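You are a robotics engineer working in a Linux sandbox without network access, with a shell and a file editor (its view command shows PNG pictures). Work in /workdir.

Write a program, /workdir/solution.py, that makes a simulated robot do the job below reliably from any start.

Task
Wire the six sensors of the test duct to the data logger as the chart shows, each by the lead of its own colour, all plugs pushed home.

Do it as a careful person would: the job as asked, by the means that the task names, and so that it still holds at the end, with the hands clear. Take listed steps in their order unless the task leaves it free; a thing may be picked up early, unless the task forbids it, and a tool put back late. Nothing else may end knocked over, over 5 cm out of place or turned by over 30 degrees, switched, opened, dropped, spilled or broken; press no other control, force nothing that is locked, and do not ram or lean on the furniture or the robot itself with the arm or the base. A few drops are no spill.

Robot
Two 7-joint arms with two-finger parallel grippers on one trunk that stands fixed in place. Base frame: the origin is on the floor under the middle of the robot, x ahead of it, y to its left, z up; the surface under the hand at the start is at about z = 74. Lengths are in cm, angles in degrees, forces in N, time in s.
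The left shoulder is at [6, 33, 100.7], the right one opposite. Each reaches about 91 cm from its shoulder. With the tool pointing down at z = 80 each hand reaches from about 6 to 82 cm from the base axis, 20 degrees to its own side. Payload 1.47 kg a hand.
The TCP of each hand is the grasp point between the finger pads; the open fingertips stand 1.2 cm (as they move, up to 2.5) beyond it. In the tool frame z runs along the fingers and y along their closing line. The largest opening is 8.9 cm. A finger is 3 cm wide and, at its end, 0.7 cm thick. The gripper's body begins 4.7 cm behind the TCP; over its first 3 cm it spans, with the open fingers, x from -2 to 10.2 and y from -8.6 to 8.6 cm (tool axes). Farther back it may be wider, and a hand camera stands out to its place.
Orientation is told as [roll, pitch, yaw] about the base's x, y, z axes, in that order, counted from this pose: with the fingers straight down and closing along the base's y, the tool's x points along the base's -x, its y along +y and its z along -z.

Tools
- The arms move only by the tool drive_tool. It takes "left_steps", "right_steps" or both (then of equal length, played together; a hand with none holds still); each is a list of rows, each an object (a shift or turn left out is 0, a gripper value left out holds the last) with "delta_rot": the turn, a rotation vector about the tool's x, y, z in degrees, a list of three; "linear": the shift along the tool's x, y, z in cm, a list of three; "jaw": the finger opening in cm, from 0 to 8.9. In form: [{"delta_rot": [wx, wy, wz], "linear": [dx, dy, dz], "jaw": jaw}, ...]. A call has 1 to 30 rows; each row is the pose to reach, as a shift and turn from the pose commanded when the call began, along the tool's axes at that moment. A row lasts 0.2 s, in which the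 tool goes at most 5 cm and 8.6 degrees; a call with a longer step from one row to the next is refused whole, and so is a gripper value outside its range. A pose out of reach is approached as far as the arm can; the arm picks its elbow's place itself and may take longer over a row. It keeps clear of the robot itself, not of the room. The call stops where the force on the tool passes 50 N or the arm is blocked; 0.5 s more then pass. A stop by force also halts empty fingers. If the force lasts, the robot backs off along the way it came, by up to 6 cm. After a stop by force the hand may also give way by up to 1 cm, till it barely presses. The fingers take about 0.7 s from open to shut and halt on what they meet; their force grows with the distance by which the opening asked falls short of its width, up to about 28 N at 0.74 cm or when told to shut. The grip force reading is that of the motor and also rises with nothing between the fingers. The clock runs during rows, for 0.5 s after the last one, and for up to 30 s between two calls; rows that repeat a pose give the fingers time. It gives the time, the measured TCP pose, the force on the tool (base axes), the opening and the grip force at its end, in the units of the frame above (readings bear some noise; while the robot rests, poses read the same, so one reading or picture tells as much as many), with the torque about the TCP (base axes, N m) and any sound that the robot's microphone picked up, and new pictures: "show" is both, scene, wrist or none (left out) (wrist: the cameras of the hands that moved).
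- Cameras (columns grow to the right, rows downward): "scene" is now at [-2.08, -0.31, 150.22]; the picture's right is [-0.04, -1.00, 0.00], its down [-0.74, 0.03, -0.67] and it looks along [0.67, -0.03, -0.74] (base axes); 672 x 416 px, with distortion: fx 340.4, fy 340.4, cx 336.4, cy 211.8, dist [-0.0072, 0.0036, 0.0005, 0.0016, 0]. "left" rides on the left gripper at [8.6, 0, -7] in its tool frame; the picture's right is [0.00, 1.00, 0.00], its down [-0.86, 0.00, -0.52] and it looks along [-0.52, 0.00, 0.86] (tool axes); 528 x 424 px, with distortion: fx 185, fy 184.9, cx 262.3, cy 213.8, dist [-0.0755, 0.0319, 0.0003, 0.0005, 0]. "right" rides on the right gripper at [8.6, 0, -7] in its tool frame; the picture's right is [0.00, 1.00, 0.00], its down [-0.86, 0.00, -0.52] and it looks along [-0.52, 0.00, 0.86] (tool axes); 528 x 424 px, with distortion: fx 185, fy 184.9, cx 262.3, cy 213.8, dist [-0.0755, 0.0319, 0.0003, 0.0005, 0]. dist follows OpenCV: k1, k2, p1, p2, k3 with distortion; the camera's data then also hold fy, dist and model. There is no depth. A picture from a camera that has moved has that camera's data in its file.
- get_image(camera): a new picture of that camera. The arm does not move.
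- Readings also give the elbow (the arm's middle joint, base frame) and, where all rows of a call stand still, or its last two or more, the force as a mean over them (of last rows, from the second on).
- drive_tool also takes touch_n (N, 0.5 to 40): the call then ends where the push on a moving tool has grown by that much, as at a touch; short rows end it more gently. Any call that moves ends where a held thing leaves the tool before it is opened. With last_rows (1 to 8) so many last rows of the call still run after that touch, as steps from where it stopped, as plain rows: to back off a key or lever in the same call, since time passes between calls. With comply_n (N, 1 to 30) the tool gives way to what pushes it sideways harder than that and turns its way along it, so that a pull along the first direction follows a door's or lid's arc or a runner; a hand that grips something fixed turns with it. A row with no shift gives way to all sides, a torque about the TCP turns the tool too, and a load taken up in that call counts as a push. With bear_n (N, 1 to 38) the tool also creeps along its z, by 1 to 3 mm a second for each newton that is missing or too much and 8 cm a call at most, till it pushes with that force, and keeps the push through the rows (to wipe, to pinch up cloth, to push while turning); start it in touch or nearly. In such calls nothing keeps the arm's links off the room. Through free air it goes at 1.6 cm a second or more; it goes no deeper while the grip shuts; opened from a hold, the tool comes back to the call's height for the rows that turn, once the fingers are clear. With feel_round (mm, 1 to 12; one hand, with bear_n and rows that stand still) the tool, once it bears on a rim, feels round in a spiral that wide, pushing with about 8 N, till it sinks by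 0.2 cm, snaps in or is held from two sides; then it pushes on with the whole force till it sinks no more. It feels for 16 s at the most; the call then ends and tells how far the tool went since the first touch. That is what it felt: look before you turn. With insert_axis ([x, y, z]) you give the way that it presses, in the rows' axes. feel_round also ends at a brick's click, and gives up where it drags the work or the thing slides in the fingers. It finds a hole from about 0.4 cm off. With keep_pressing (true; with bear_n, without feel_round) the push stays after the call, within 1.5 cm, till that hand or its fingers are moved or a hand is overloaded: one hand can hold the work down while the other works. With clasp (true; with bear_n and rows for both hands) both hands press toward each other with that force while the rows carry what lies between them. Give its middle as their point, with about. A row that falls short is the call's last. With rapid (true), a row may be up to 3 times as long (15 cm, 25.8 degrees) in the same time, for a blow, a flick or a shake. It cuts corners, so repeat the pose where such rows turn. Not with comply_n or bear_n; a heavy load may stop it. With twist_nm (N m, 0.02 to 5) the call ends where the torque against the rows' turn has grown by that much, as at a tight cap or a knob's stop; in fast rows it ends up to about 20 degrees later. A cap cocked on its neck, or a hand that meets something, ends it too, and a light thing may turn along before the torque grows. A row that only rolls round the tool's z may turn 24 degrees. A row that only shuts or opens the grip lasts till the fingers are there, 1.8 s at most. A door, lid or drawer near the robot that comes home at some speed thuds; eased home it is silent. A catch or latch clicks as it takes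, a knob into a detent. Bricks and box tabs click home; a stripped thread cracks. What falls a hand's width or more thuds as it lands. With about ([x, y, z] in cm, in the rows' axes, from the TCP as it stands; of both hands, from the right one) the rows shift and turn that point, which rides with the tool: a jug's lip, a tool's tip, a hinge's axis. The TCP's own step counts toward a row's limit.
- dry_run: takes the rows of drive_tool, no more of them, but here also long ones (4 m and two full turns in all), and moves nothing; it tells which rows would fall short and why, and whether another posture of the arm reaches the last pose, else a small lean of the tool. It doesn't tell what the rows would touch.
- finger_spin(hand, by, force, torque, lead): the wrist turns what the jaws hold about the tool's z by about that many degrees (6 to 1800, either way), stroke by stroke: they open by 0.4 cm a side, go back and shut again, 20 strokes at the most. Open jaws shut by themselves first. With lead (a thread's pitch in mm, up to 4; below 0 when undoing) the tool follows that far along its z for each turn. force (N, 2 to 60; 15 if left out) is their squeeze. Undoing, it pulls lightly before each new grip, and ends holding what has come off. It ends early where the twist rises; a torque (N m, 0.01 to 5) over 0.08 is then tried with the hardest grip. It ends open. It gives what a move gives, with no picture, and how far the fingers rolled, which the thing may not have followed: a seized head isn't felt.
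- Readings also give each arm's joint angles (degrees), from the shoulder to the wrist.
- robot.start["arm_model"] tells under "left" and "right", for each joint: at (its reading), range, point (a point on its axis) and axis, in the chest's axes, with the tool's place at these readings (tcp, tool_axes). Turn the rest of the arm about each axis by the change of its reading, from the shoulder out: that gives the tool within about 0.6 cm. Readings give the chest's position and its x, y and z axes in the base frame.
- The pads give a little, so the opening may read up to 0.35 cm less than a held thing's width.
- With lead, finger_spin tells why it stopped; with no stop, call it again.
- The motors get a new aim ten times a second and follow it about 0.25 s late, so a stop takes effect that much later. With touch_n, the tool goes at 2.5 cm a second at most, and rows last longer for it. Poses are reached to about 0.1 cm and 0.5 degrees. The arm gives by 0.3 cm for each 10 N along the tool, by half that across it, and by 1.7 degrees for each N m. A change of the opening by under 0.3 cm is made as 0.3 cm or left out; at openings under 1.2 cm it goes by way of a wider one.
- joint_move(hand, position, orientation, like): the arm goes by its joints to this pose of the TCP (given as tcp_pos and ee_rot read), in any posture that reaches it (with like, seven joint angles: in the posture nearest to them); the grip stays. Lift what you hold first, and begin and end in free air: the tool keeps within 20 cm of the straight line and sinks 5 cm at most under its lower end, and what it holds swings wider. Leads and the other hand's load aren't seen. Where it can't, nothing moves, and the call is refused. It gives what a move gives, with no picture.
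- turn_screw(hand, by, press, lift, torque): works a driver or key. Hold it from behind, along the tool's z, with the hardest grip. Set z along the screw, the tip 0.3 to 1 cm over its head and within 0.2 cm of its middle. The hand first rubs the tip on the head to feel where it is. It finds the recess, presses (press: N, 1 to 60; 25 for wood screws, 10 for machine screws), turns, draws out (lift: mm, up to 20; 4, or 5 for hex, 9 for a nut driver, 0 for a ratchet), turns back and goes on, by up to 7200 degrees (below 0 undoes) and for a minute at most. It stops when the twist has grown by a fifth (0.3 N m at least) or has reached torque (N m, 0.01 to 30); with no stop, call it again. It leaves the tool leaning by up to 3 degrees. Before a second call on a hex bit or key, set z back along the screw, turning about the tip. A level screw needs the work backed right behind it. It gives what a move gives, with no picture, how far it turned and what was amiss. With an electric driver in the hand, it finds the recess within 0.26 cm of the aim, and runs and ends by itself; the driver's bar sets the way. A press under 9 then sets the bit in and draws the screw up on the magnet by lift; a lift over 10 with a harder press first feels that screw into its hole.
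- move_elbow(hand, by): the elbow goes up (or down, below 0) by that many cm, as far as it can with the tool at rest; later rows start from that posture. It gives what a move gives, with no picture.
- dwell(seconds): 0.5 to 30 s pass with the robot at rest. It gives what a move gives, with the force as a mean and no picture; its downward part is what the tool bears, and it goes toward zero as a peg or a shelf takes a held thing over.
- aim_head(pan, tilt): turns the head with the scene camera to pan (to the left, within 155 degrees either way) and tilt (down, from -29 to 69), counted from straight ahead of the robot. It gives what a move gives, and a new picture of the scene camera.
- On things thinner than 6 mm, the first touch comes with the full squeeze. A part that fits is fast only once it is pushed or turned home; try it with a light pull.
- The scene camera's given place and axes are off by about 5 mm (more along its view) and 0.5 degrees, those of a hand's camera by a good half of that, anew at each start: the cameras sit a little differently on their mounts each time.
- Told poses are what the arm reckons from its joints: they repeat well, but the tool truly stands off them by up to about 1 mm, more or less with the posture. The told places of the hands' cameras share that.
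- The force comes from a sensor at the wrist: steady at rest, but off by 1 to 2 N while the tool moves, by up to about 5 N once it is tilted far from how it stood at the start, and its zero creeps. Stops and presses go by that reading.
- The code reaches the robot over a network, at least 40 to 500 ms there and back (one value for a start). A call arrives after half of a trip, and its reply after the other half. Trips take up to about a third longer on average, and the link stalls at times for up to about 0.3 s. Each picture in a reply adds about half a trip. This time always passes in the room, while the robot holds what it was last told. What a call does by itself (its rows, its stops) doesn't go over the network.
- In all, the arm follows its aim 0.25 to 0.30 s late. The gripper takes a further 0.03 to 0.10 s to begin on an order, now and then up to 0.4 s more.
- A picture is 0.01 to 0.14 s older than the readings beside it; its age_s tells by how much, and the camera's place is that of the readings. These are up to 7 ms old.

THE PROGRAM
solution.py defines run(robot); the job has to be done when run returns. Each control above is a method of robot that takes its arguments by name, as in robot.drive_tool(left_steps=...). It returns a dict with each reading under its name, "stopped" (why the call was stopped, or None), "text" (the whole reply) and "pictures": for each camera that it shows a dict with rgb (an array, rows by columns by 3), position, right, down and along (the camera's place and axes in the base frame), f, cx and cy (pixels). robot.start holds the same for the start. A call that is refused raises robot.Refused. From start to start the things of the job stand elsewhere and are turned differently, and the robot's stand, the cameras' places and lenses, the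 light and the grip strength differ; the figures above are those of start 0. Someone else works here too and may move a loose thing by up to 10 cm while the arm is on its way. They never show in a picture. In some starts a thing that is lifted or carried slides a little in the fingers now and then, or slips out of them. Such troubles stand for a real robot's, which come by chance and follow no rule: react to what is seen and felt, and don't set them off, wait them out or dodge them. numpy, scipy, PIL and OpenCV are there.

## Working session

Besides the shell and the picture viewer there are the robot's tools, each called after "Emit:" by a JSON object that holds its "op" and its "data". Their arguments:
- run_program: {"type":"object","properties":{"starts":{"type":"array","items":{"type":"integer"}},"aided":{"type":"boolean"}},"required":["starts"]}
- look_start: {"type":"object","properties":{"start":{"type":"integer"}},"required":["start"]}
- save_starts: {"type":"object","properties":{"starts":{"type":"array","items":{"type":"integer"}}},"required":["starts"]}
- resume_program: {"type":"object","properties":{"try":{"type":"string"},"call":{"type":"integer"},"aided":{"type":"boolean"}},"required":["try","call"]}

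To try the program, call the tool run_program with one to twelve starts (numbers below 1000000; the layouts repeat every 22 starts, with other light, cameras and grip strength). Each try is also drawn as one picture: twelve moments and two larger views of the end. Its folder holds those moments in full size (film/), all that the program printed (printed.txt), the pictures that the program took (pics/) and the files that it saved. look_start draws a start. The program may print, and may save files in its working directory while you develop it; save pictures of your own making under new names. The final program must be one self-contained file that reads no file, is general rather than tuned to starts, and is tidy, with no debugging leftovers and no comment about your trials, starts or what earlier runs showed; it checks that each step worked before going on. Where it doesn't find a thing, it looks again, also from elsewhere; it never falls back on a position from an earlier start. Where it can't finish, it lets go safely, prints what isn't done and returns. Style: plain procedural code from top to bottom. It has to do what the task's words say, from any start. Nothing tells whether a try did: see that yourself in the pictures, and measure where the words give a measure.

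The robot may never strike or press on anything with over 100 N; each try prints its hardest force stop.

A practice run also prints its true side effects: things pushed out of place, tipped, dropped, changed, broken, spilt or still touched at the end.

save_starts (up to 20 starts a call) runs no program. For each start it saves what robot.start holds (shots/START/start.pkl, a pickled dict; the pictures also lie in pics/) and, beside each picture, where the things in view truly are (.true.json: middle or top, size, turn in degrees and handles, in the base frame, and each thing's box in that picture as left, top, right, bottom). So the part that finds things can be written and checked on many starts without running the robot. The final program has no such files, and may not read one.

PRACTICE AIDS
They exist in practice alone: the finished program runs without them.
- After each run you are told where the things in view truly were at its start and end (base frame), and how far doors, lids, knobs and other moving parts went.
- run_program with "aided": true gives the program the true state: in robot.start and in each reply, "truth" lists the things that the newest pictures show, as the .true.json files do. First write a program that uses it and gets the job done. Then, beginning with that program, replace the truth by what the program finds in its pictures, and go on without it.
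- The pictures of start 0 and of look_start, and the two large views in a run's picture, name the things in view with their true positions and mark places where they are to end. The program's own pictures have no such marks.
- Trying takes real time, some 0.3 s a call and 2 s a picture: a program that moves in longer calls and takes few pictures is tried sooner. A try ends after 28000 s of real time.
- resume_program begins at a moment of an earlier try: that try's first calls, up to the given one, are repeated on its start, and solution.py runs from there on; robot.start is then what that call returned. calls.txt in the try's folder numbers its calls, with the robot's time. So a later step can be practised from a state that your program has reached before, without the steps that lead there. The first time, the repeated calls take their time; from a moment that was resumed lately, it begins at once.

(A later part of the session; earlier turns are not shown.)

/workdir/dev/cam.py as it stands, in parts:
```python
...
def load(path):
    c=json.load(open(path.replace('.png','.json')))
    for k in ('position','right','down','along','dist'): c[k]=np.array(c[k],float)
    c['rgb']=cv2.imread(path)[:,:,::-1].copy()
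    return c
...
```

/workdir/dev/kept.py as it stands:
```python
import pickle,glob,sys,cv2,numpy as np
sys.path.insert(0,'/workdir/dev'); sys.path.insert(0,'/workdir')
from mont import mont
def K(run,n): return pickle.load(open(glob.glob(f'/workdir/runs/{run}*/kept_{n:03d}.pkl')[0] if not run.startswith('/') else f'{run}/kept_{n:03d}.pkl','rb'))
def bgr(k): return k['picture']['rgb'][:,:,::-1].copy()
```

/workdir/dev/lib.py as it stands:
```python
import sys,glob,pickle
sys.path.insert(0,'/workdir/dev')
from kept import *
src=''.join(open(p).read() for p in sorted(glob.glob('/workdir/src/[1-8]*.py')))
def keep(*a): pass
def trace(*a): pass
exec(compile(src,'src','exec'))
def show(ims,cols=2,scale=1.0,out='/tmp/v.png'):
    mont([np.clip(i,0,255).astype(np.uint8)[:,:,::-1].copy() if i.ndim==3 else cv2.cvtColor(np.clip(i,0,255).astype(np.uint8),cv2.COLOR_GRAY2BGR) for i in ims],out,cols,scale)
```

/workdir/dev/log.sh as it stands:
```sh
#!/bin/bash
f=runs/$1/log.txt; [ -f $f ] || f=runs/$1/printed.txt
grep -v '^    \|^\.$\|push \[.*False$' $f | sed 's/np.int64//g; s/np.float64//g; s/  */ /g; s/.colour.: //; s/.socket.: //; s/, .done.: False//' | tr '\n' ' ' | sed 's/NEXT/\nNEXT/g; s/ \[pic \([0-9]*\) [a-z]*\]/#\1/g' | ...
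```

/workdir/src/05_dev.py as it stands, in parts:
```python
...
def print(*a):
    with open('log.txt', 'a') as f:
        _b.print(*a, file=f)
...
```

Emit:
{"op": "run_program", "data": {"starts": [0,14], "aided": true}}

```text
start 0: the program ran to its end; ended at 421 s after 277 calls; force stops 0; side effects: none; picture: runs/009_start0/film.png
truly, at the start (base frame, cm): red lead middle [46.0, 1.2, 74.4]; red plug middle [49.2, 36.8, 74.7], turned -4.0 degrees; red plug middle [43.5, -34.4, 74.7], turned 180.0 degrees; yellow lead middle [64.9, -3.9, 74.3]; yellow plug middle [66.5, 32.6, 74.7], turned 178.0 degrees; yellow plug middle [63.3, -40.5, 74.7], turned -3.0 degrees; green lead middle [44.6, -13.7, 74.3]; green plug middle [41.7, 22.9, 74.7], turned 0.0 degrees; green plug middle [47.7, -50.5, 74.7], turned -178.0 degrees; blue lead middle [47.9, -0.8, 74.4]; blue plug middle [41.9, 34.1, 74.7], turned -174.0 degrees; blue plug middle [54.9, -35.4, 74.7], turned 18.0 degrees; white lead middle [50.2, -9.2, 74.3]; white plug middle [51.4, 27.2, 74.7], turned -3.0 degrees; white plug middle [49.0, -45.5, 74.7], turned -4.0 degrees; orange lead middle [57.2, -5.2, 74.3]
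truly, at the end (base frame, cm): red lead middle [53.1, 4.9, 76.0]; red plug middle [69.5, 20.9, 79.0], turned -88.0 degrees; red plug middle [69.5, -9.0, 79.0], turned -90.0 degrees; yellow lead middle [54.7, 5.4, 75.7]; yellow plug middle [69.4, 29.3, 78.9], turned -88.0 degrees; yellow plug middle [69.5, -15.0, 79.0], turned -176.0 degrees; green lead middle [51.2, -7.9, 76.0]; green plug middle [69.4, 8.3, 79.0], turned 91.0 degrees; green plug middle [69.4, -21.0, 79.0], turned 91.0 degrees; blue lead middle [54.2, -4.3, 76.1]; blue plug middle [69.5, 16.7, 79.0], turned 90.0 degrees; blue plug middle [69.4, -27.0, 79.0], turned 92.0 degrees; white lead middle [52.9, -13.3, 75.9]; white plug middle [69.5, -0.1, 79.0], turned -89.0 degrees; white plug middle [69.4, -33.0, 79.0], turned -91.0 degrees; orange lead middle [53.7, -15.5, 75.7]
DONE 12 tries 12 gaps [-0.1, -0.1, 0.1, -0.05, -0.0, -0.0, -0.1, 0.1, -0.05, 0.15, -0.1, -0.05]

start 14: the program ran to its end; ended at 801 s after 468 calls; force stops 0; side effects: none; picture: runs/009_start14/film.png
truly, at the start (base frame, cm): red lead middle [52.7, -10.8, 74.4]; red plug middle [55.6, 24.6, 74.7], turned -173.0 degrees; red plug middle [48.5, -46.1, 74.7], turned 0.0 degrees; yellow lead middle [66.2, -23.1, 74.4]; yellow plug middle [62.3, 12.8, 74.7], turned 178.0 degrees; yellow plug middle [69.3, -59.2, 74.7], turned 5.0 degrees; green lead middle [43.1, -8.1, 74.3]; green plug middle [42.2, 29.3, 74.7], turned -178.0 degrees; green plug middle [44.0, -45.5, 74.7], turned 1.0 degrees; blue lead middle [51.4, -15.9, 74.3]; blue plug middle [49.8, 18.4, 74.7], turned -19.0 degrees; blue plug middle [53.4, -51.1, 74.7], turned -177.0 degrees; white lead middle [49.0, -22.5, 74.3];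 white plug middle [53.1, 12.0, 74.7], turned -25.0 degrees; white plug middle [49.8, -58.4, 74.7], turned 174.0 degrees; orange lead middle [62.9, -20.2, 74.3]
truly, at the end (base frame, cm): red lead middle [54.4, -14.7, 76.3]; red plug middle [69.3, 5.9, 79.1], turned 95.0 degrees; red plug middle [69.4, -24.0, 79.0], turned 93.0 degrees; yellow lead middle [60.6, -14.6, 75.0]; yellow plug middle [69.5, 14.3, 79.0], turned 89.0 degrees; yellow plug middle [67.6, -49.7, 74.7], turned -167.0 degrees; green lead middle [51.2, -21.3, 75.8]; green plug middle [69.5, -6.7, 79.0], turned -89.0 degrees; green plug middle [69.4, -36.0, 79.0], turned -100.0 degrees; blue lead middle [54.1, -21.2, 75.8]; blue plug middle [69.4, 1.6, 78.9], turned -83.0 degrees; blue plug middle [69.5, -42.0, 79.0], turned -92.0 degrees; white lead middle [53.3, -27.8, 75.8]; white plug middle [69.4, -15.1, 78.9], turned -89.0 degrees; white plug middle [69.5, -48.0, 79.0], turned -92.0 degrees; orange lead middle [59.6, -26.8, 75.7]
DONE 11 tries 19 gaps [-0.05, -0.0, -0.1, None, -0.3, -0.05, 0.1, -0.0, -0.15, 0.05, -0.35, 0.05]
```

```bash
cd /workdir && ls runs/009_start14 | grep -v kept_ ; dev/log.sh 009_start14 330 | head -40
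```

```text
calls.txt
film
film.png
log.txt
pics
printed.txt
solution.py
 posture left [-100.3, 58.2, 105.8, 99.0, -56.0, 98.3, -99.2] None  posture right [-100.2, 58.2, 105.8, 98.9, -55.9, 98.3, -99.5] None #0 rough [ 69.35 -14.3 74. -0.5 ] 0.74 #1 #2 #3 #4 #5 #6 #7 #8 calibrated [ 70.51 -15.16 73.99 0.26] [-0. -0.19 -0.15 0.21 0.46 -0.12] [9, 5, 7, 4] 0.41 calibrated [ 70.42 -15.1 73.98 -0.02] [ 0.
NEXT 35 yellow 9 [ 68.9 -58. -77. ] 0.94 12 #11  locate yellow [([69.23, -58.52, -85.0], 1.76)]  rake -1.2 -43.4 0.4 #12  locate yellow [([69.27, -58.38, -86.5], 1.69)]  rake -1.1 -43.3 0.4 #13  locate yellow [([69.21, -58.62, -85.0], 1.7)]  rake -1.2 -43.5 0.4 #14  locate yellow [([69.31, -58.56, -85.0], 1.68)]  rake -1.1 -43.5
NEXT 99 yellow 9 [ 69.1 -58.1 -80. ] 0.93 12 #17  locate yellow [([69.43, -58.54, -85.0], 1.7)]  rake -1.0 -43.4 0.4 #18  locate yellow [([69.49, -58.38, -85.0], 1.67)]  rake -0.9 -43.3 0.4 #19  locate yellow [([69.49, -58.62, -85.0], 1.66)]  rake -0.9 -43.5 0.4 #20  locate yellow [([69.53, -58.68, -85.0], 1.66)]  rake -0.9 -43.
NEXT 164 red 2 [55.7 24.3 90. ] 1.24 12 #23  locate red [([55.73, 23.76, 96.5], 1.84)] #24  locate red [([55.65, 23.88, 96.5], 1.83)]  grasp [55.69 23.56 76.61 96.5 0. -5. ] beside 0.0  touched 0.09 crowded False  width 1.4 [-0.1 0.2 -0.1] #25  face 0.37 [ 1.5 -0.1 -0.7] True  probe [0. 0.] 0.23 [-11.9 4.2 3.7]  push [-2.04 20.9
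NEXT 193 blue 11 [ 53. -49.8 -85. ] 1.18 11 #27  locate blue [([53.33, -50.34, -88.5], 1.77)] #28  locate blue [([53.37, -50.44, -88.5], 1.88)]  grasp [ 53.36 -50.13 76.61 -88.5 0. -5. ] beside 0.086  touched 0.4 crowded True  width 1.4 [ 0.3 -0.5 0.2] #29  face 0.33 [ 0.6 -0.3 -0.9] True  probe [0. 0.] 0.27 [-11. -0.6 -0.4]  pu
NEXT 220 white 7 [52.7 11.8 60.5] 1.48 10 #31  locate white [([52.69, 11.32, 62.0], 1.9)] #32  locate white [([52.79, 11.52, 62.5], 1.9)]  grasp [ 52.56 11.07 76.71 62.5 0. -10. ] beside 0.0  touched 0.06 crowded False  width 1.4 [ 0.3 0.1 -0.1] #33  face 0.26 [ 0.5 0.2 -1. ] True  probe [0. 0.] 0.26 [-10.2 5.9 0.9]  push [-2.21
NEXT 252 yellow 0 [62.4 12.5 79. ] 1.08 9 #35  locate yellow [([62.27, 12.0, 88.5], 1.89)] #36  locate yellow [([62.27, 12.14, 88.5], 1.88)]  grasp [62.26 11.82 76.61 88.5 0. -5. ] beside 0.0  touched 0.08 crowded False  width 1.4 [0.2 0.2 0. ] #37  face 0.42 [ 2.5 -0.6 -1.4] True  probe [0. 0.] 0.19 [-10.6 3.1 1.9]  push [-1.88
NEXT 285 blue 3 [49.2 16.2 86.5] 1.25 8 #39  locate blue [([49.19, 15.62, 88.5], 1.89)] #40  locate blue [([49.19, 15.76, 88.5], 1.86)]  grasp [49.18 15.44 76.61 88.5 0. -5. ] beside 0.0  touched 0.08 crowded False  width 1.4 [ 0.2 0. -0.2] #41  face 0.09 [ 0.5 -0.4 -2.2] True  probe [0.01 0. ] 0.38 [-9.2 2.7 -0.7]  push [-1.94 
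NEXT 316 red 8 [ 48.4 -48.8 -77. ] 1.25 7 #43  locate red [([48.69, -49.22, -80.0], 1.75)] #44  locate red [([48.77, -49.36, -80.0], 1.82)]  grasp [ 48.72 -49.05 76.61 -80. 0. -5. ] beside 0.008  touched 0.14 crowded False  width 1.4 [ 0.5 0. -0.1] #45  face 0.21 [ 0.4 -0.2 -0.9] True  probe [-0.01 0. ] 0.34 [-8.6 -1.9 -0.9]  pu
NEXT 344 orange 6 [ 67.2 16.1 -162. ] 0.9 6 #47  locate orange [] #48 
NEXT 352 yellow 9 [ 68. -49.3 -77. ] 0.93 5 #49  locate yellow [([68.21, -49.84, -83.5], 1.77)]  rake -2.2 -34.7 0.4 #50  locate yellow [([68.25, -49.88, -83.0], 1.73)]  rake -2.2 -34.8 0.4 #51  locate yellow [([68.19, -49.84, -83.5], 1.76)]  rake -2.2 -34.7 0.4 #52  locate yellow [([68.17, -49.8, -83.5], 1.75)]  rake -2.2 -34.7
NEXT 419 orange 13 [ 57.3 -55.7 -90. ] 1.13 5 #55  locate orange [([57.61, -56.16, -96.5], 1.76)] #56  locate orange [([57.57, -56.34, -96.5], 1.85)]  grasp [ 57.61 -56.03 76.61 -96.5 0. -5. ] beside 0.0  touched -0.05 crowded False  width 1.4 [ 0.2 -0.3 -0.5] #57  face 0.2 [ 0.1 0. -0.8] True  probe [-0.02 0. ] 0.46 [-7.9 1.6 0
NEXT 447 green 10 [ 43.7 -44.3 -85. ] 1.3 4 #59  locate green [([43.99, -44.76, -90.0], 1.84)] #60  locate green [([44.01, -44.86, -90.0], 1.88)]  grasp [ 44.01 -44.55 76.61 -90. 0. -5. ] beside 0.0  touched 0.01 crowded False  width 1.52 [ 0.3 0.2 -0.8]  nudge [0. 0.] 0 0.63 #61  locate green [([45.99, -44.56, -83.5], 1.88)] #6
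NEXT 493 green 5 [41.9 25. 90. ] 1.38 4 #65  locate green [([41.71, 24.28, 93.5], 1.89)] #66  locate green [([41.77, 24.32, 92.0], 1.85)]  grasp [41.78 24. 76.61 92. 0. -5. ] beside 0.0  touched 0.04 crowded False  width 1.4 [ 0.5 -0.1 -0.1] #67  face -0.07 [ 0.2 -0.2 0.1] True  probe [0.01 0. ] 0.38 [-7.6 3.4 1.9]  push [-2.13 
NEXT 526 white 12 [ 50. -60.1 -86.5] 1.54 2 #69  locate white [([50.25, -60.58, -90.0], 1.83)] #70  locate white [([50.19, -60.7, -90.0], 1.94)]  grasp [ 50.19 -60.39 76.61 -90. 0. -5. ] beside 0.0  touched -0.03 crowded False  width 1.4 [ 0.1 0.1 -0.6] #71  face 0.48 [ 0.8 -0.2 -1.1] True  probe [-0.02 0. ] 0.36 [-9.2 0.5 0.2] 
NEXT 553 yellow 9 [ 68.1 -48.9 -52. ] 1.0 1 #73  locate yellow [([68.05, -49.82, -83.5], 1.3)]  rake -2.4 -34.7 -1.5 #74  locate yellow [] #75 
NEXT 569 orange 6 [66.5 11.5 75.5] 1.02 2 #76  locate orange [([66.43, 11.16, 83.5], 1.87)]  rake -4.0 26.3 -0.4 #77  locate orange [([65.19, 11.06, 88.5], 1.88)] #78  locate orange [([65.25, 11.28, 88.0], 1.82)]  grasp [ 64.68 10.94 76.99 88. -14. -5. ] beside 0.0  touched 0.04 crowded False  width 1.45 [ 0.2 -0.2 0.1] #79  fac
NEXT 612 yellow 9 [ 67.4 -48.7 -75. ] 1.11 1 #81  locate yellow [([67.79, -49.08, -77.0], 1.33)]  rake -2.6 -34.0 -1.5 #82  locate yellow [([67.67, -49.06, -77.0], 1.34)]  rake -2.7 -34.0 -1.5 #83  locate yellow [([67.61, -49.02, -78.5], 1.39)]  rake -2.8 -33.9 -1.5 #84  locate yellow [([67.63, -49.0, -77.0], 1.39)]  rake -2.8 -
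NEXT 674 yellow 9 [ 67.3 -48.5 -72. ] 1.13 1 #87  locate yellow [([67.45, -48.88, -80.0], 1.42)]  rake -3.0 -33.8 -1.5 #88  locate yellow [([67.57, -48.9, -77.0], 1.38)]  rake -2.8 -33.8 -1.5 #89  locate yellow [([67.47, -48.92, -78.5], 1.42)]  rake -2.9 -33.8 -1.5 #90  locate yellow [([67.47, -48.94, -78.5], 1.4)]  rake -2.9 -3
NEXT 726 yellow 9 [ 67.3 -48.5 -75.5] 1.1 1 #93  locate yellow [([67.45, -48.96, -78.5], 1.44)]  rake -3.0 -33.9 -1.5 #94  locate yellow [([67.49, -48.9, -77.0], 1.44)]  rake -2.9 -33.8 -1.5 #95  locate yellow [([67.47, -48.84, -77.0], 1.46)]  posture right [-100.1, 58.2, 105.7, 98.8, -55.9, 98.4, -99.2] None #96 #97 #98 #99 #10
```

View /workdir/runs/009_start14/film.png

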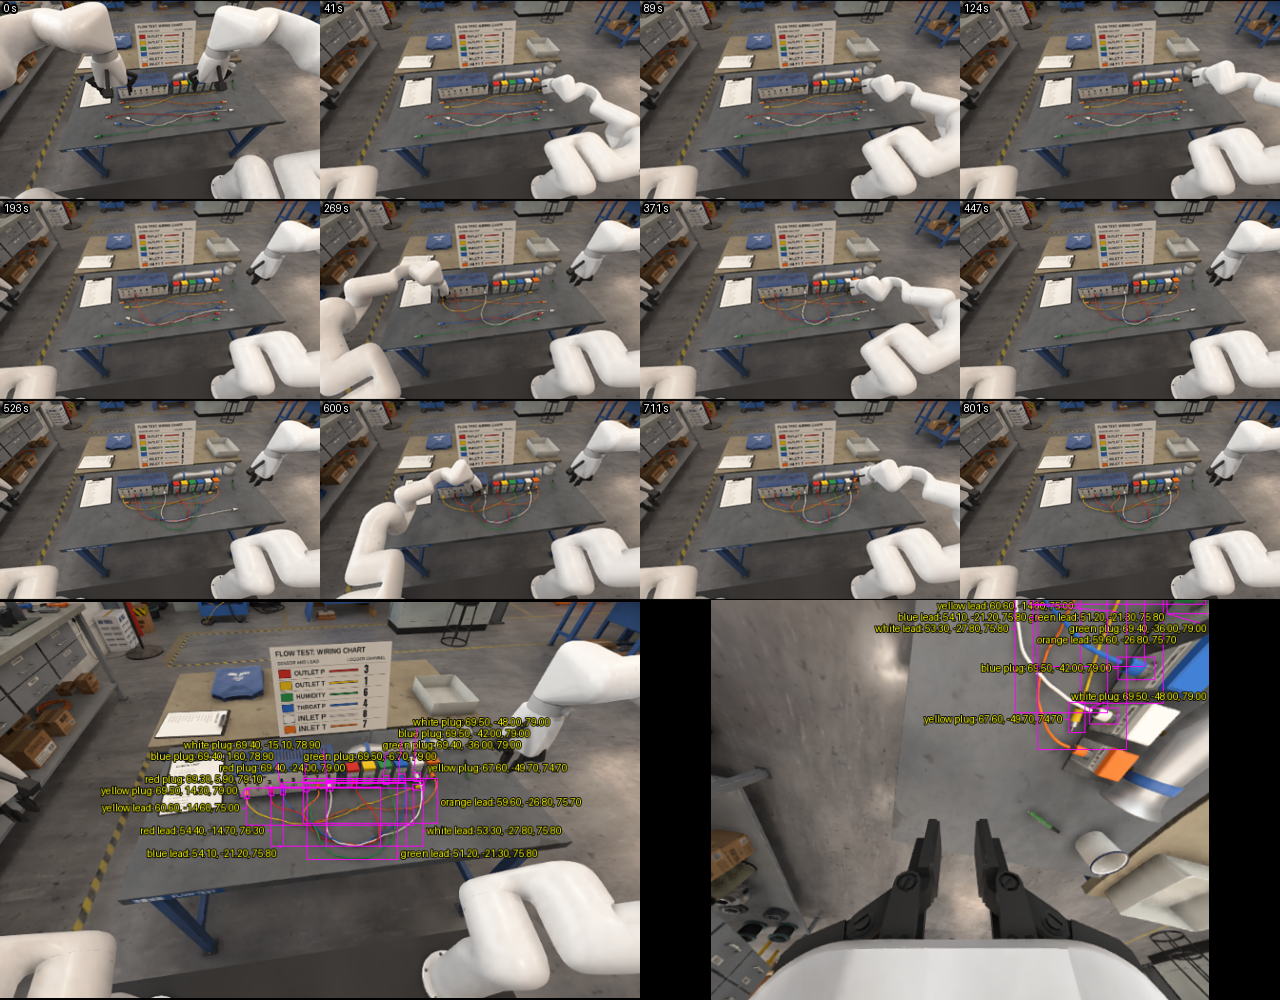

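```bash
cd /workdir && grep -n -A9 '^  rake' runs/009_start14/log.txt | sed -n '1,9p;100,130p' | cut -c1-190; cat > /tmp/t2.py <<'EOF'
import sys; sys.path.insert(0,'/workdir/dev')
from lib import *
ims=[K('009_start14',n)['picture']['rgb'] for n in (11,49,81)]
show([i[60:300,130:400] for i in ims],3,2)
EOF
python3 /tmp/t2.py
```

```text
36:  rake -1.2 -43.4 0.4
37-    40.5 r 67.68 -58.12 78.57 -90 39 0 err 0.05 -0.01 0.06 0.5 F [0.5, 0.8, -0.6] w 0.0 j [-87, 86, 76, 102, -103, 38, -67] 
38-    41.4 r 67.68 -58.12 78.57 -90 39 0 err 0.00 -0.02 0.02 0.2 F [0.6, 1.4, -0.9] w 0.0 j [-87, 85, 76, 102, -104, 38, -66] 
39-    43.2 r 67.68 -58.12 76.07 -90 39 0 err -0.07 -0.03 1.33 0.2 F [0.2, 1.1, 0.2] w 0.0 j [-87, 86, 74, 102, -104, 37, -66] stopped in row 7 (right hand): the force on the tool changed by
40-    46.5 r 61.59 -58.15 77.55 -90 39 -0 err -0.03 -0.08 0.06 0.0 F [0.7, 1.2, 0.0] w 0.0 j [-97, 82, 73, 114, -107, 35, -64] 
41-    47.9 r 62.09 -58.15 90.98 -90 39 -0 err 0.01 -0.06 0.04 0.1 F [0.2, 1.0, -0.1] w 0.0 j [-100, 74, 89, 116, -89, 44, -70] 
42-    50.0 r 69.23 -58.52 90.98 -85 0 -5 err 0.07 0.05 0.03 0.2 F [0.3, -0.1, -0.4] w 2.4 j [-51, 66, 75, 56, -67, 91, -93] 
43-  [pic 12 right]
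44-  locate yellow [([69.27, -58.38, -86.5], 1.69)]
329-    364.7 r 63.19 -49.40 90.98 -90 39 0 err 0.01 0.01 0.02 0.1 F [0.2, 0.8, -0.4] w 0.0 j [-94, 54, 81, 121, -85, 30, -55] 
330-    366.9 r 68.21 -49.84 90.98 -84 0 -5 err 0.03 0.00 -0.02 0.4 F [0.5, -0.1, -0.3] w 2.4 j [-52, 57, 69, 72, -57, 84, -84] 
331-  [pic 50 right]
332-  locate yellow [([68.25, -49.88, -83.0], 1.73)]
333:  rake -2.2 -34.8 0.4
334-    370.3 r 67.68 -49.48 78.57 -90 39 0 err -0.00 -0.12 -0.05 0.2 F [0.4, 1.1, -0.8] w 0.0 j [-76, 65, 61, 108, -104, 23, -43] 
335-    371.3 r 67.68 -49.48 78.57 -90 39 0 err 0.02 -0.01 0.06 0.1 F [0.6, 0.8, -0.7] w 0.0 j [-76, 65, 62, 108, -104, 23, -43] 
336-    373.2 r 67.68 -49.48 76.07 -90 39 0 err 0.01 0.02 1.43 0.2 F [0.5, 1.0, 0.2] w 0.0 j [-75, 66, 60, 107, -106, 23, -41] stopped in row 7 (right hand): the force on the tool changed by
337-    376.1 r 62.65 -49.46 77.65 -90 39 0 err 0.01 -0.01 0.02 0.1 F [0.5, 1.3, -0.2] w 0.0 j [-82, 61, 61, 117, -112, 20, -35] 
338-    377.5 r 63.15 -49.46 90.98 -90 39 0 err -0.05 0.02 -0.05 0.2 F [0.6, 1.3, -0.9] w 0.0 j [-92, 49, 77, 122, -81, 25, -56] 
339-    379.5 r 68.25 -49.88 90.98 -83 0 -5 err 0.09 0.08 0.05 0.4 F [0.1, 0.2, -0.1] w 2.4 j [-51, 55, 66, 73, -55, 82, -86] 
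340-  [pic 51 right]
341-  locate yellow [([68.19, -49.84, -83.5], 1.76)]
342:  rake -2.2 -34.7 0.4
343-    382.1 r 67.68 -49.44 78.57 -90 39 0 err 0.05 -0.05 -0.01 0.5 F [0.1, 0.6, -0.7] w 0.0 j [-72, 60, 57, 107, -103, 18, -40] 
344-    383.8 r 67.68 -49.44 78.57 -90 39 0 err -0.09 0.02 0.04 0.2 F [0.3, 1.3, -0.2] w 0.0 j [-73, 60, 57, 108, -102, 18, -41] 
345-    385.8 r 67.68 -49.44 76.07 -90 39 0 err 0.05 0.05 1.38 0.6 F [0.5, 1.1, 0.0] w 0.0 j [-71, 61, 55, 107, -105, 19, -38] stopped in row 7 (right hand): the force on the tool changed by
346-    388.6 r 62.75 -49.39 77.60 -90 39 -1 err -0.07 0.01 0.03 0.1 F [0.5, 1.0, -0.7] w 0.0 j [-78, 56, 56, 116, -112, 16, -31] 
347-    390.1 r 63.25 -49.39 90.98 -90 39 -1 err -0.08 0.01 0.01 0.2 F [0.6, 0.8, -0.4] w 0.0 j [-90, 43, 74, 122, -76, 20, -57] 
348-    392.3 r 68.19 -49.84 90.98 -84 0 -5 err 0.08 0.01 0.02 0.2 F [0.3, -0.2, -0.6] w 2.4 j [-50, 53, 63, 73, -52, 81, -86] 
349-  [pic 52 right]
350-  locate yellow [([68.17, -49.8, -83.5], 1.75)]
351:  rake -2.2 -34.7 0.4
352-    395.7 r 67.68 -49.40 78.57 -90 39 0 err 0.02 -0.15 0.03 0.2 F [0.7, 1.4, -0.6] w 0.0 j [-69, 56, 51, 107, -100, 14, -39] 
353-    396.7 r 67.68 -49.40 78.57 -90 39 0 err 0.04 0.07 0.03 0.1 F [0.6, 1.2, -0.4] w 0.0 j [-69, 56, 52, 107, -100, 14, -38] 
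354-    398.7 r 67.68 -49.40 76.07 -90 39 0 err -0.02 0.02 1.37 0.3 F [0.6, 0.8, -0.6] w 0.0 j [-68, 58, 50, 106, -103, 13, -38] stopped in row 7 (right hand): the force on the tool changed 
355-    402.4 r 62.70 -49.38 77.59 -90 39 0 err 0.03 -0.00 -0.02 0.1 F [0.6, 1.0, -0.8] w 0.0 j [-75, 53, 52, 115, -112, 11, -28] 
356-    403.8 r 63.20 -49.38 90.98 -90 39 0 err -0.05 0.06 -0.09 0.1 F [0.4, 0.8, -1.0] w 0.0 j [-88, 39, 70, 123, -70, 16, -61] 
357-    406.0 r 68.17 -49.80 90.98 -84 0 -5 err 0.08 0.01 0.02 0.2 F [-0.1, 0.0, -0.8] w 2.4 j [-50, 52, 60, 74, -49, 79, -87] 
358-  [pic 53 right]
359-  locate yellow [([68.15, -49.8, -82.0], 1.73)]
```

View /tmp/v.png

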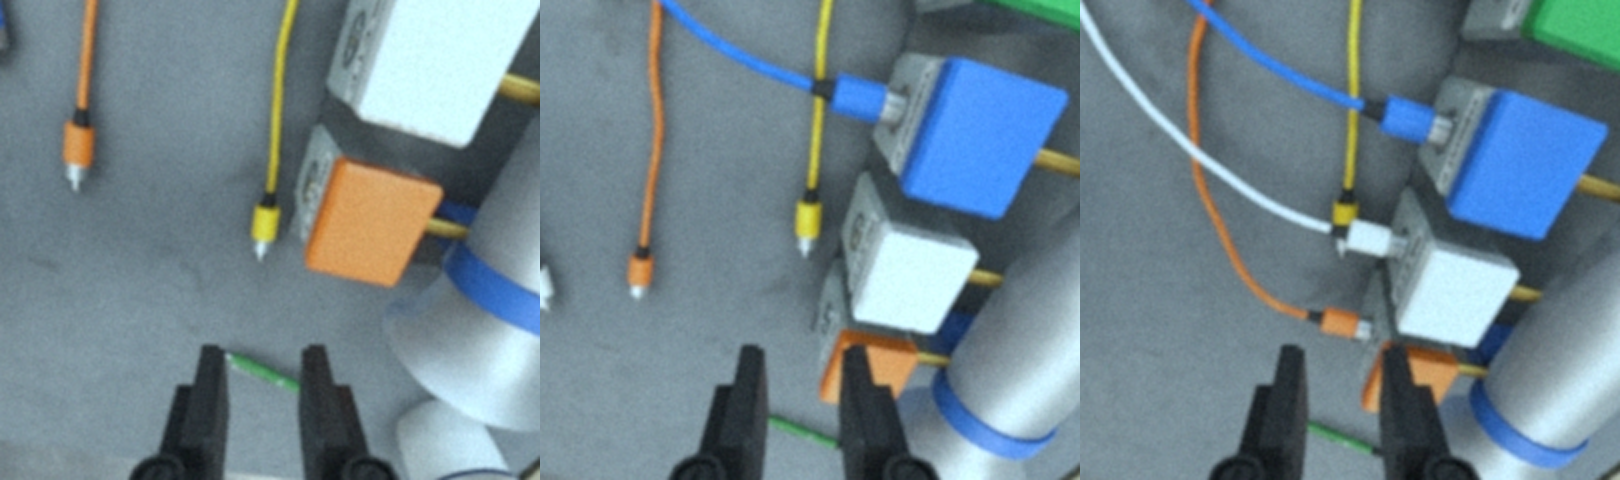

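```bash
cd /workdir && sed -n '18,32p' runs/009_start14/calls.txt | cut -c1-110; cat > /tmp/t2.py <<'EOF'
import sys; sys.path.insert(0,'/workdir/dev')
from lib import *
import json
for s in range(22):
    things={}
    for f in glob.glob(f'/workdir/shots/{s}/pics/*.true.json'):
        for t in json.load(open(f)):
            things[(t['name'],tuple(t.get('centre',t.get('top',[0]))))]=t
    if s==0: print({k[0] for k in things})
    lg=[t for k,t in things.items() if 'logger' in k[0]]
    pl=sorted([t['centre'][:2]+[t['name'][0]] for k,t in things.items() if k[0].endswith('plug')],reverse=True)
    print(s,[ (t['name'],t.get('centre')) for t in lg][:1],len(pl),pl[:4])
w=K('009_start14',11)['world']; print({k:w[k] for k in ('rig','mount','ends')})
EOF
python3 /tmp/t2.py | cut -c1-1500
```

```text
18 41.4 s drive_tool
19 43.2 s drive_tool
20 46.5 s drive_tool
21 47.9 s drive_tool
22 50.0 s drive_tool
23 52.6 s drive_tool
24 53.4 s drive_tool
25 55.4 s drive_tool
26 58.6 s drive_tool
27 60.1 s drive_tool
28 62.3 s drive_tool
29 64.9 s drive_tool
30 65.7 s drive_tool
31 67.7 s drive_tool
32 71.0 s drive_toolTraceback (most recent call last):
  File "/tmp/t2.py", line 8, in <module>
    things[(t['name'],tuple(t.get('centre',t.get('top',[0]))))]=t
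            ~^^^^^^^^
TypeError: string indices must be integers, not 'str'
```

```bash
cd /workdir && sed -n '13,17p' runs/009_start14/calls.txt | cut -c1-110; sed -i "s/for t in json.load(open(f)):/for t in json.load(open(f))['things']:/" /tmp/t2.py; python3 /tmp/t2.py | cut -c1-1500; sed -n '33,35p' runs/009_start14/log.txt | cut -c1-150
```

```text
13 35.2 s get_image
14 35.6 s dry_run
15 35.7 s dry_run
16 37.9 s drive_tool
17 40.5 s drive_tool
{'yellow lead', 'green lead', 'green plug', 'white plug', 'red plug', 'blue lead', 'white lead', 'red lead', 'yellow plug', 'orange lead', 'blue plug'}
0 [] 10 [[66.5, 32.6, 'y'], [63.3, -40.5, 'y'], [54.9, -35.4, 'b'], [51.4, 27.2, 'w']]
1 [] 10 [[60.8, 31.6, 'y'], [54.8, 39.7, 'r'], [54.0, -40.3, 'y'], [50.5, -31.7, 'r']]
2 [] 10 [[68.5, 28.8, 'b'], [68.2, -31.7, 'y'], [64.6, -41.7, 'b'], [54.8, 28.3, 'w']]
3 [] 10 [[67.8, -31.6, 'y'], [62.4, 41.3, 'y'], [55.6, -29.0, 'r'], [54.0, 46.9, 'w']]
4 [] 10 [[67.6, -25.0, 'y'], [54.2, -40.6, 'b'], [52.8, 45.3, 'y'], [50.5, -45.3, 'g']]
5 [] 10 [[67.3, 20.2, 'r'], [64.8, 22.8, 'b'], [64.2, -48.0, 'b'], [54.3, -49.9, 'r']]
6 [] 10 [[59.7, -36.5, 'y'], [57.7, 36.6, 'y'], [50.3, -44.3, 'b'], [49.6, 44.0, 'r']]
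7 [] 10 [[66.8, -48.3, 'b'], [64.7, -37.9, 'y'], [61.8, 23.1, 'b'], [58.5, -63.0, 'r']]
8 [] 10 [[61.6, -36.3, 'b'], [56.4, 35.1, 'b'], [56.3, -35.2, 'y'], [52.6, 35.1, 'y']]
9 [] 10 [[62.7, 15.6, 'y'], [60.5, -57.5, 'y'], [58.6, 11.4, 'r'], [58.3, -40.0, 'b']]
10 [] 10 [[68.5, -53.5, 'y'], [65.2, 19.5, 'y'], [63.5, 27.8, 'b'], [63.0, -38.1, 'r']]
11 [] 10 [[60.6, -54.8, 'y'], [56.9, 17.6, 'y'], [54.7, -49.5, 'b'], [51.8, 6.6, 'r']]
12 [] 10 [[59.6, -49.3, 'y'], [55.8, 23.8, 'y'], [55.3, -32.5, 'r'], [54.4, -38.6, 'b']]
13 [] 10 [[65.9, 14.3, 'r'], [63.4, -36.8, 'y'], [62.5, -46.5, 'b'], [59.4, 35.7, 'y']]
14 [] 10 [[69.3, -59.2, 'y'], [62.3, 12.8, 'y'], [55.6, 24.6, 'r'], [53.4, -51.1, 'b']]
15 [] 10 [[56.3, 22.2, 'b'], [54.8, 31.2, 'r'], [52.2, -49.2, 'b'], [51.8, -58.4, 'w']]
16 [] 10 [[61.1, 17.4, 'r'], [60.4, -39.0, 'y'], [60.1, -47.0, 'b'], [56.6, 32.3, 'y']]
17 [] 10 [[55.8, 7.8, 'r'], [53.3, 33.0, 'y'], [49.7, -36.1, 'y'], [43.1, -62.0, 'r']]
18 [] 10 [[63.1, -57.3, 'y'], [47.8, -39.0, 'b'], [47.7, 13.0, 'y'], [45.6, 23.2, 'r']]
19 [] 10 [[60.3, -35.9, 'b'], [59.7, 35.7, 'b'], [58.0, -29.8, 'y'], [56.9, 43.3, 'y']]
20 [] 10 [[68.8, -38.5, 'y'], [63.0, 34.1, 'y'], [59.5, -56.3, 'r'], [55.6, 15.1, 'r']]
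21 [] 10 [[69.1, -42.1, 'y'], [58.8, 29.8, 'y'], [56.6, 46.2, 'g'], [54.9, -45.8, 'w']]
{'rig': {'left': array([ 70.50898321, -15.16312346,  73.99134659,   0.26343154]), 'right': array([ 7.04241412e+01, -1.50963491e+01,  7.39847324e+01, -2.18872881e-02])}, 'mount': {'left': array([-0.00318784, -0.18948033, -0.15231202,  0.21273323,  0.45984384,
       -0.11883348]), 'right': array([ 0.09074494,  0.07720659,  0.27929466, -0.44963964,  0.30369177,
       -0.08955099])}, 'ends': [{'colour': 'red', 'socket': np.int64(2), 'done': False, 'tries': 0}, {'colour': 'red', 'socket': 8, 'done': False, 'tries': 0}, {'colour': 'yellow', 'socket': np.int64(0), 'done': False, 'tries': 0}, {'colour': 'yellow', 'socket': 9, 'done': False, 'tries': 1}, {'colour': 'green', 'socket': np.int64(5), 'done': False, 'tries': 0}, {'colour': 'green', 'socket': 10, 'done': False, 'tries': 0}, {'colour': 'blue', 'socket': np.int64(3), 'done': False, 'tries': 0}, {'colour': 'blue', 'socket': 11, 'done': False, 'tries': 0}, {'colour': 'white', 'socket': np.int64(7), 'done': False, 'tries': 0}, {'colour': 'white', 'socket': 12, 'done': False, 'tries': 0}, {'colour': 'orange', 'socket': np.int64(6), 'done': False, 'tries': 0}, {'colour': 'orange', 'socket': 13, 'done': False, 'tries': 0}]}
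    37.9 r 68.89 -57.98 90.98 -77 0 -5 err 0.10 0.19 -0.04 0.4 F [0.0, -0.2, -0.2] w 2.35 j [-54, 68, 80, 60, -71, 92, -98] 
  [pic 11 right]
  locate yellow [([69.23, -58.52, -85.0], 1.76)]
```

```bash
cd /workdir && awk '/^NEXT 447/,/^NEXT 493/' runs/009_start14/log.txt | sed 's/ j \[[^]]*\]//' | cut -c1-130 | sed -n '7,50p'; grep -h '^  width\|^  face\|^  probe' runs/009_start*/log.txt | awk '/width/{w=w" "$2} /face/{f=f" "$2} /probe/{n++} END{print w; print f; print n}'
```

```text
  locate green [([44.01, -44.86, -90.0], 1.88)]
  grasp [ 44.01 -44.55  76.61 -90.     0.    -5.  ] beside 0.0
    451.5 r 44.01 -44.38 78.50 -90 0 -5 err 0.02 0.03 -0.01 0.1 F [0.4, 0.1, -0.4] w 2.4 
    453.9 r 44.01 -44.57 76.31 -90 0 -5 err 0.03 -0.05 0.31 0.1 F [-0.2, 0.3, 0.2] w 2.4 stopped in row 8 (right hand): the force 
  touched 0.01 crowded False
    454.7 r 44.01 -44.54 76.69 -90 0 -5 err -0.07 0.03 0.05 0.0 F [0.3, 0.1, -0.8] w 2.4 
    456.0 r 44.01 -44.54 76.69 -90 0 -5 err -0.07 0.03 0.05 0.0 F [0.3, 0.2, -0.8] w 1.52 
  width 1.52 [ 0.3  0.2 -0.8]
    457.2 r 44.01 -44.54 76.69 -90 0 -5 err -0.07 0.03 0.05 0.0 F [0.5, 0.1, -0.8] w 2.35 
    458.1 r 44.01 -44.37 78.68 -90 0 -5 err -0.01 -0.03 0.01 0.0 F [0.3, -0.1, -1.1] w 2.35 
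    458.9 r 44.01 -44.38 78.50 -90 0 -5 err 0.01 0.02 0.02 0.1 F [0.3, -0.1, -0.6] w 2.35 
    460.5 r 44.01 -44.49 77.30 -90 0 -5 err -0.02 -0.01 -0.06 0.1 F [-0.1, 0.0, -0.7] w 2.35 
  nudge [0. 0.] 0 0.63
    462.8 r 46.31 -44.49 77.29 -90 0 -5 err -0.03 0.02 -0.05 0.1 F [0.3, 0.0, -0.7] w 2.35 
    464.2 r 46.31 -43.29 91.00 -90 0 -5 err -0.00 0.01 -0.01 0.2 F [0.2, -0.1, -0.9] w 2.35 
    465.3 r 44.01 -44.86 90.98 -90 0 -5 err -0.05 0.00 0.01 0.1 F [0.0, 0.1, -0.8] w 2.35 
  [pic 61 right]
  locate green [([45.99, -44.56, -83.5], 1.88)]
    466.9 r 45.90 -43.77 82.09 -84 0 -5 err -0.03 -0.03 -0.03 0.7 F [0.1, -0.1, -0.7] w 2.35 
  [pic 62 right]
  locate green [([45.93, -44.76, -83.5], 1.85)]
  grasp [ 45.9  -44.45  76.61 -83.5    0.    -5.  ] beside 0.0
    467.8 r 45.88 -44.29 78.50 -84 0 -5 err 0.01 0.10 -0.09 0.3 F [0.3, 0.1, -1.0] w 2.35 
    468.6 r 45.88 -44.29 78.50 -84 0 -5 err 0.04 -0.03 0.04 0.1 F [0.3, -0.1, -0.6] w 2.35 
    471.0 r 45.90 -44.48 76.31 -84 0 -5 err 0.05 0.01 0.31 0.5 F [-0.2, -0.6, -0.1] w 2.35 stopped in row 8 (right hand): the forc
  touched 0.01 crowded False
    471.9 r 45.90 -44.44 76.69 -84 0 -5 err -0.04 -0.01 -0.05 0.3 F [0.2, 0.1, -0.5] w 2.35 
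    473.1 r 45.90 -44.44 76.69 -84 0 -5 err -0.03 -0.02 0.04 0.4 F [0.4, 0.1, -0.8] w 1.48 
  width 1.48 [ 0.4  0.1 -0.8]
    477.6 r 66.12 -36.00 81.09 -0 0 -5 err -0.06 0.05 -0.09 0.2 F [0.1, 0.1, -0.9] w 1.48 
    478.4 r 66.12 -36.00 81.09 -0 0 -5 err 0.05 0.04 -0.01 0.2 F [-0.1, 0.0, -0.9] w 1.48 
  [pic 63 right]
    481.3 r 69.02 -36.00 81.09 -0 0 -5 err -1.30 -0.03 -0.16 0.5 F [1.4, 0.2, -3.6] w 1.48 stopped in row 11 (right hand): the for
  face 0.29 [ 1.4  0.2 -3.6] True
    483.0 r 68.46 -36.00 81.09 -0 0 -5 err -0.42 -0.00 -0.13 0.5 F [-9.9, -0.4, -3.6] w 1.48 
  probe [-0.  0.] 0.31 [-9.9 -0.4 -3.6]
    484.4 r 68.96 -36.00 81.09 -0 0 -5 err -0.58 -0.02 -0.16 0.8 F [-17.1, -1.1, -2.0] w 1.48 
  push [ -2.04 -20.92   6.95] [-17.1  -1.1  -2. ] False
    485.7 r 69.21 -36.00 81.09 -0 0 -5 err -0.60 -0.02 -0.14 0.8 F [-16.6, -0.5, -2.3] w 1.48  heard: snap
  push [ -1.81 -20.92   6.97] [-16.6  -0.5  -2.3] True
  seated right 10 [ 1.16 -0.03 -0.1 ]
    486.7 r 68.61 -36.02 80.95 -0 0 -5 err -0.02 0.00 -0.03 0.1 F [0.3, 0.3, -5.5] w 1.48 
    488.8 r 68.61 -36.02 80.95 -0 0 -5 err -0.02 0.00 -0.02 0.2 F [0.2, 0.0, -0.7] w 2.45 
    490.2 r 67.73 -36.02 91.00 -0 0 -5 err -0.06 0.04 0.22 0.3 F [0.1, 0.2, -1.4] w 2.45 
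 1.48 1.4 1.44 1.4 1.4 1.4 1.4 1.55 1.4 1.4 1.4 1.4 1.4 1.4 1.4 1.4 1.4 1.4 1.4 1.4 1.52 1.48 1.4 1.4 1.45
 0.21 0.36 0.18 0.12 0.23 0.38 0.24 0.07 0.14 0.16 0.22 0.32 0.37 0.33 0.26 0.42 0.09 0.21 0.2 0.29 -0.07 0.48 0.09
23
```

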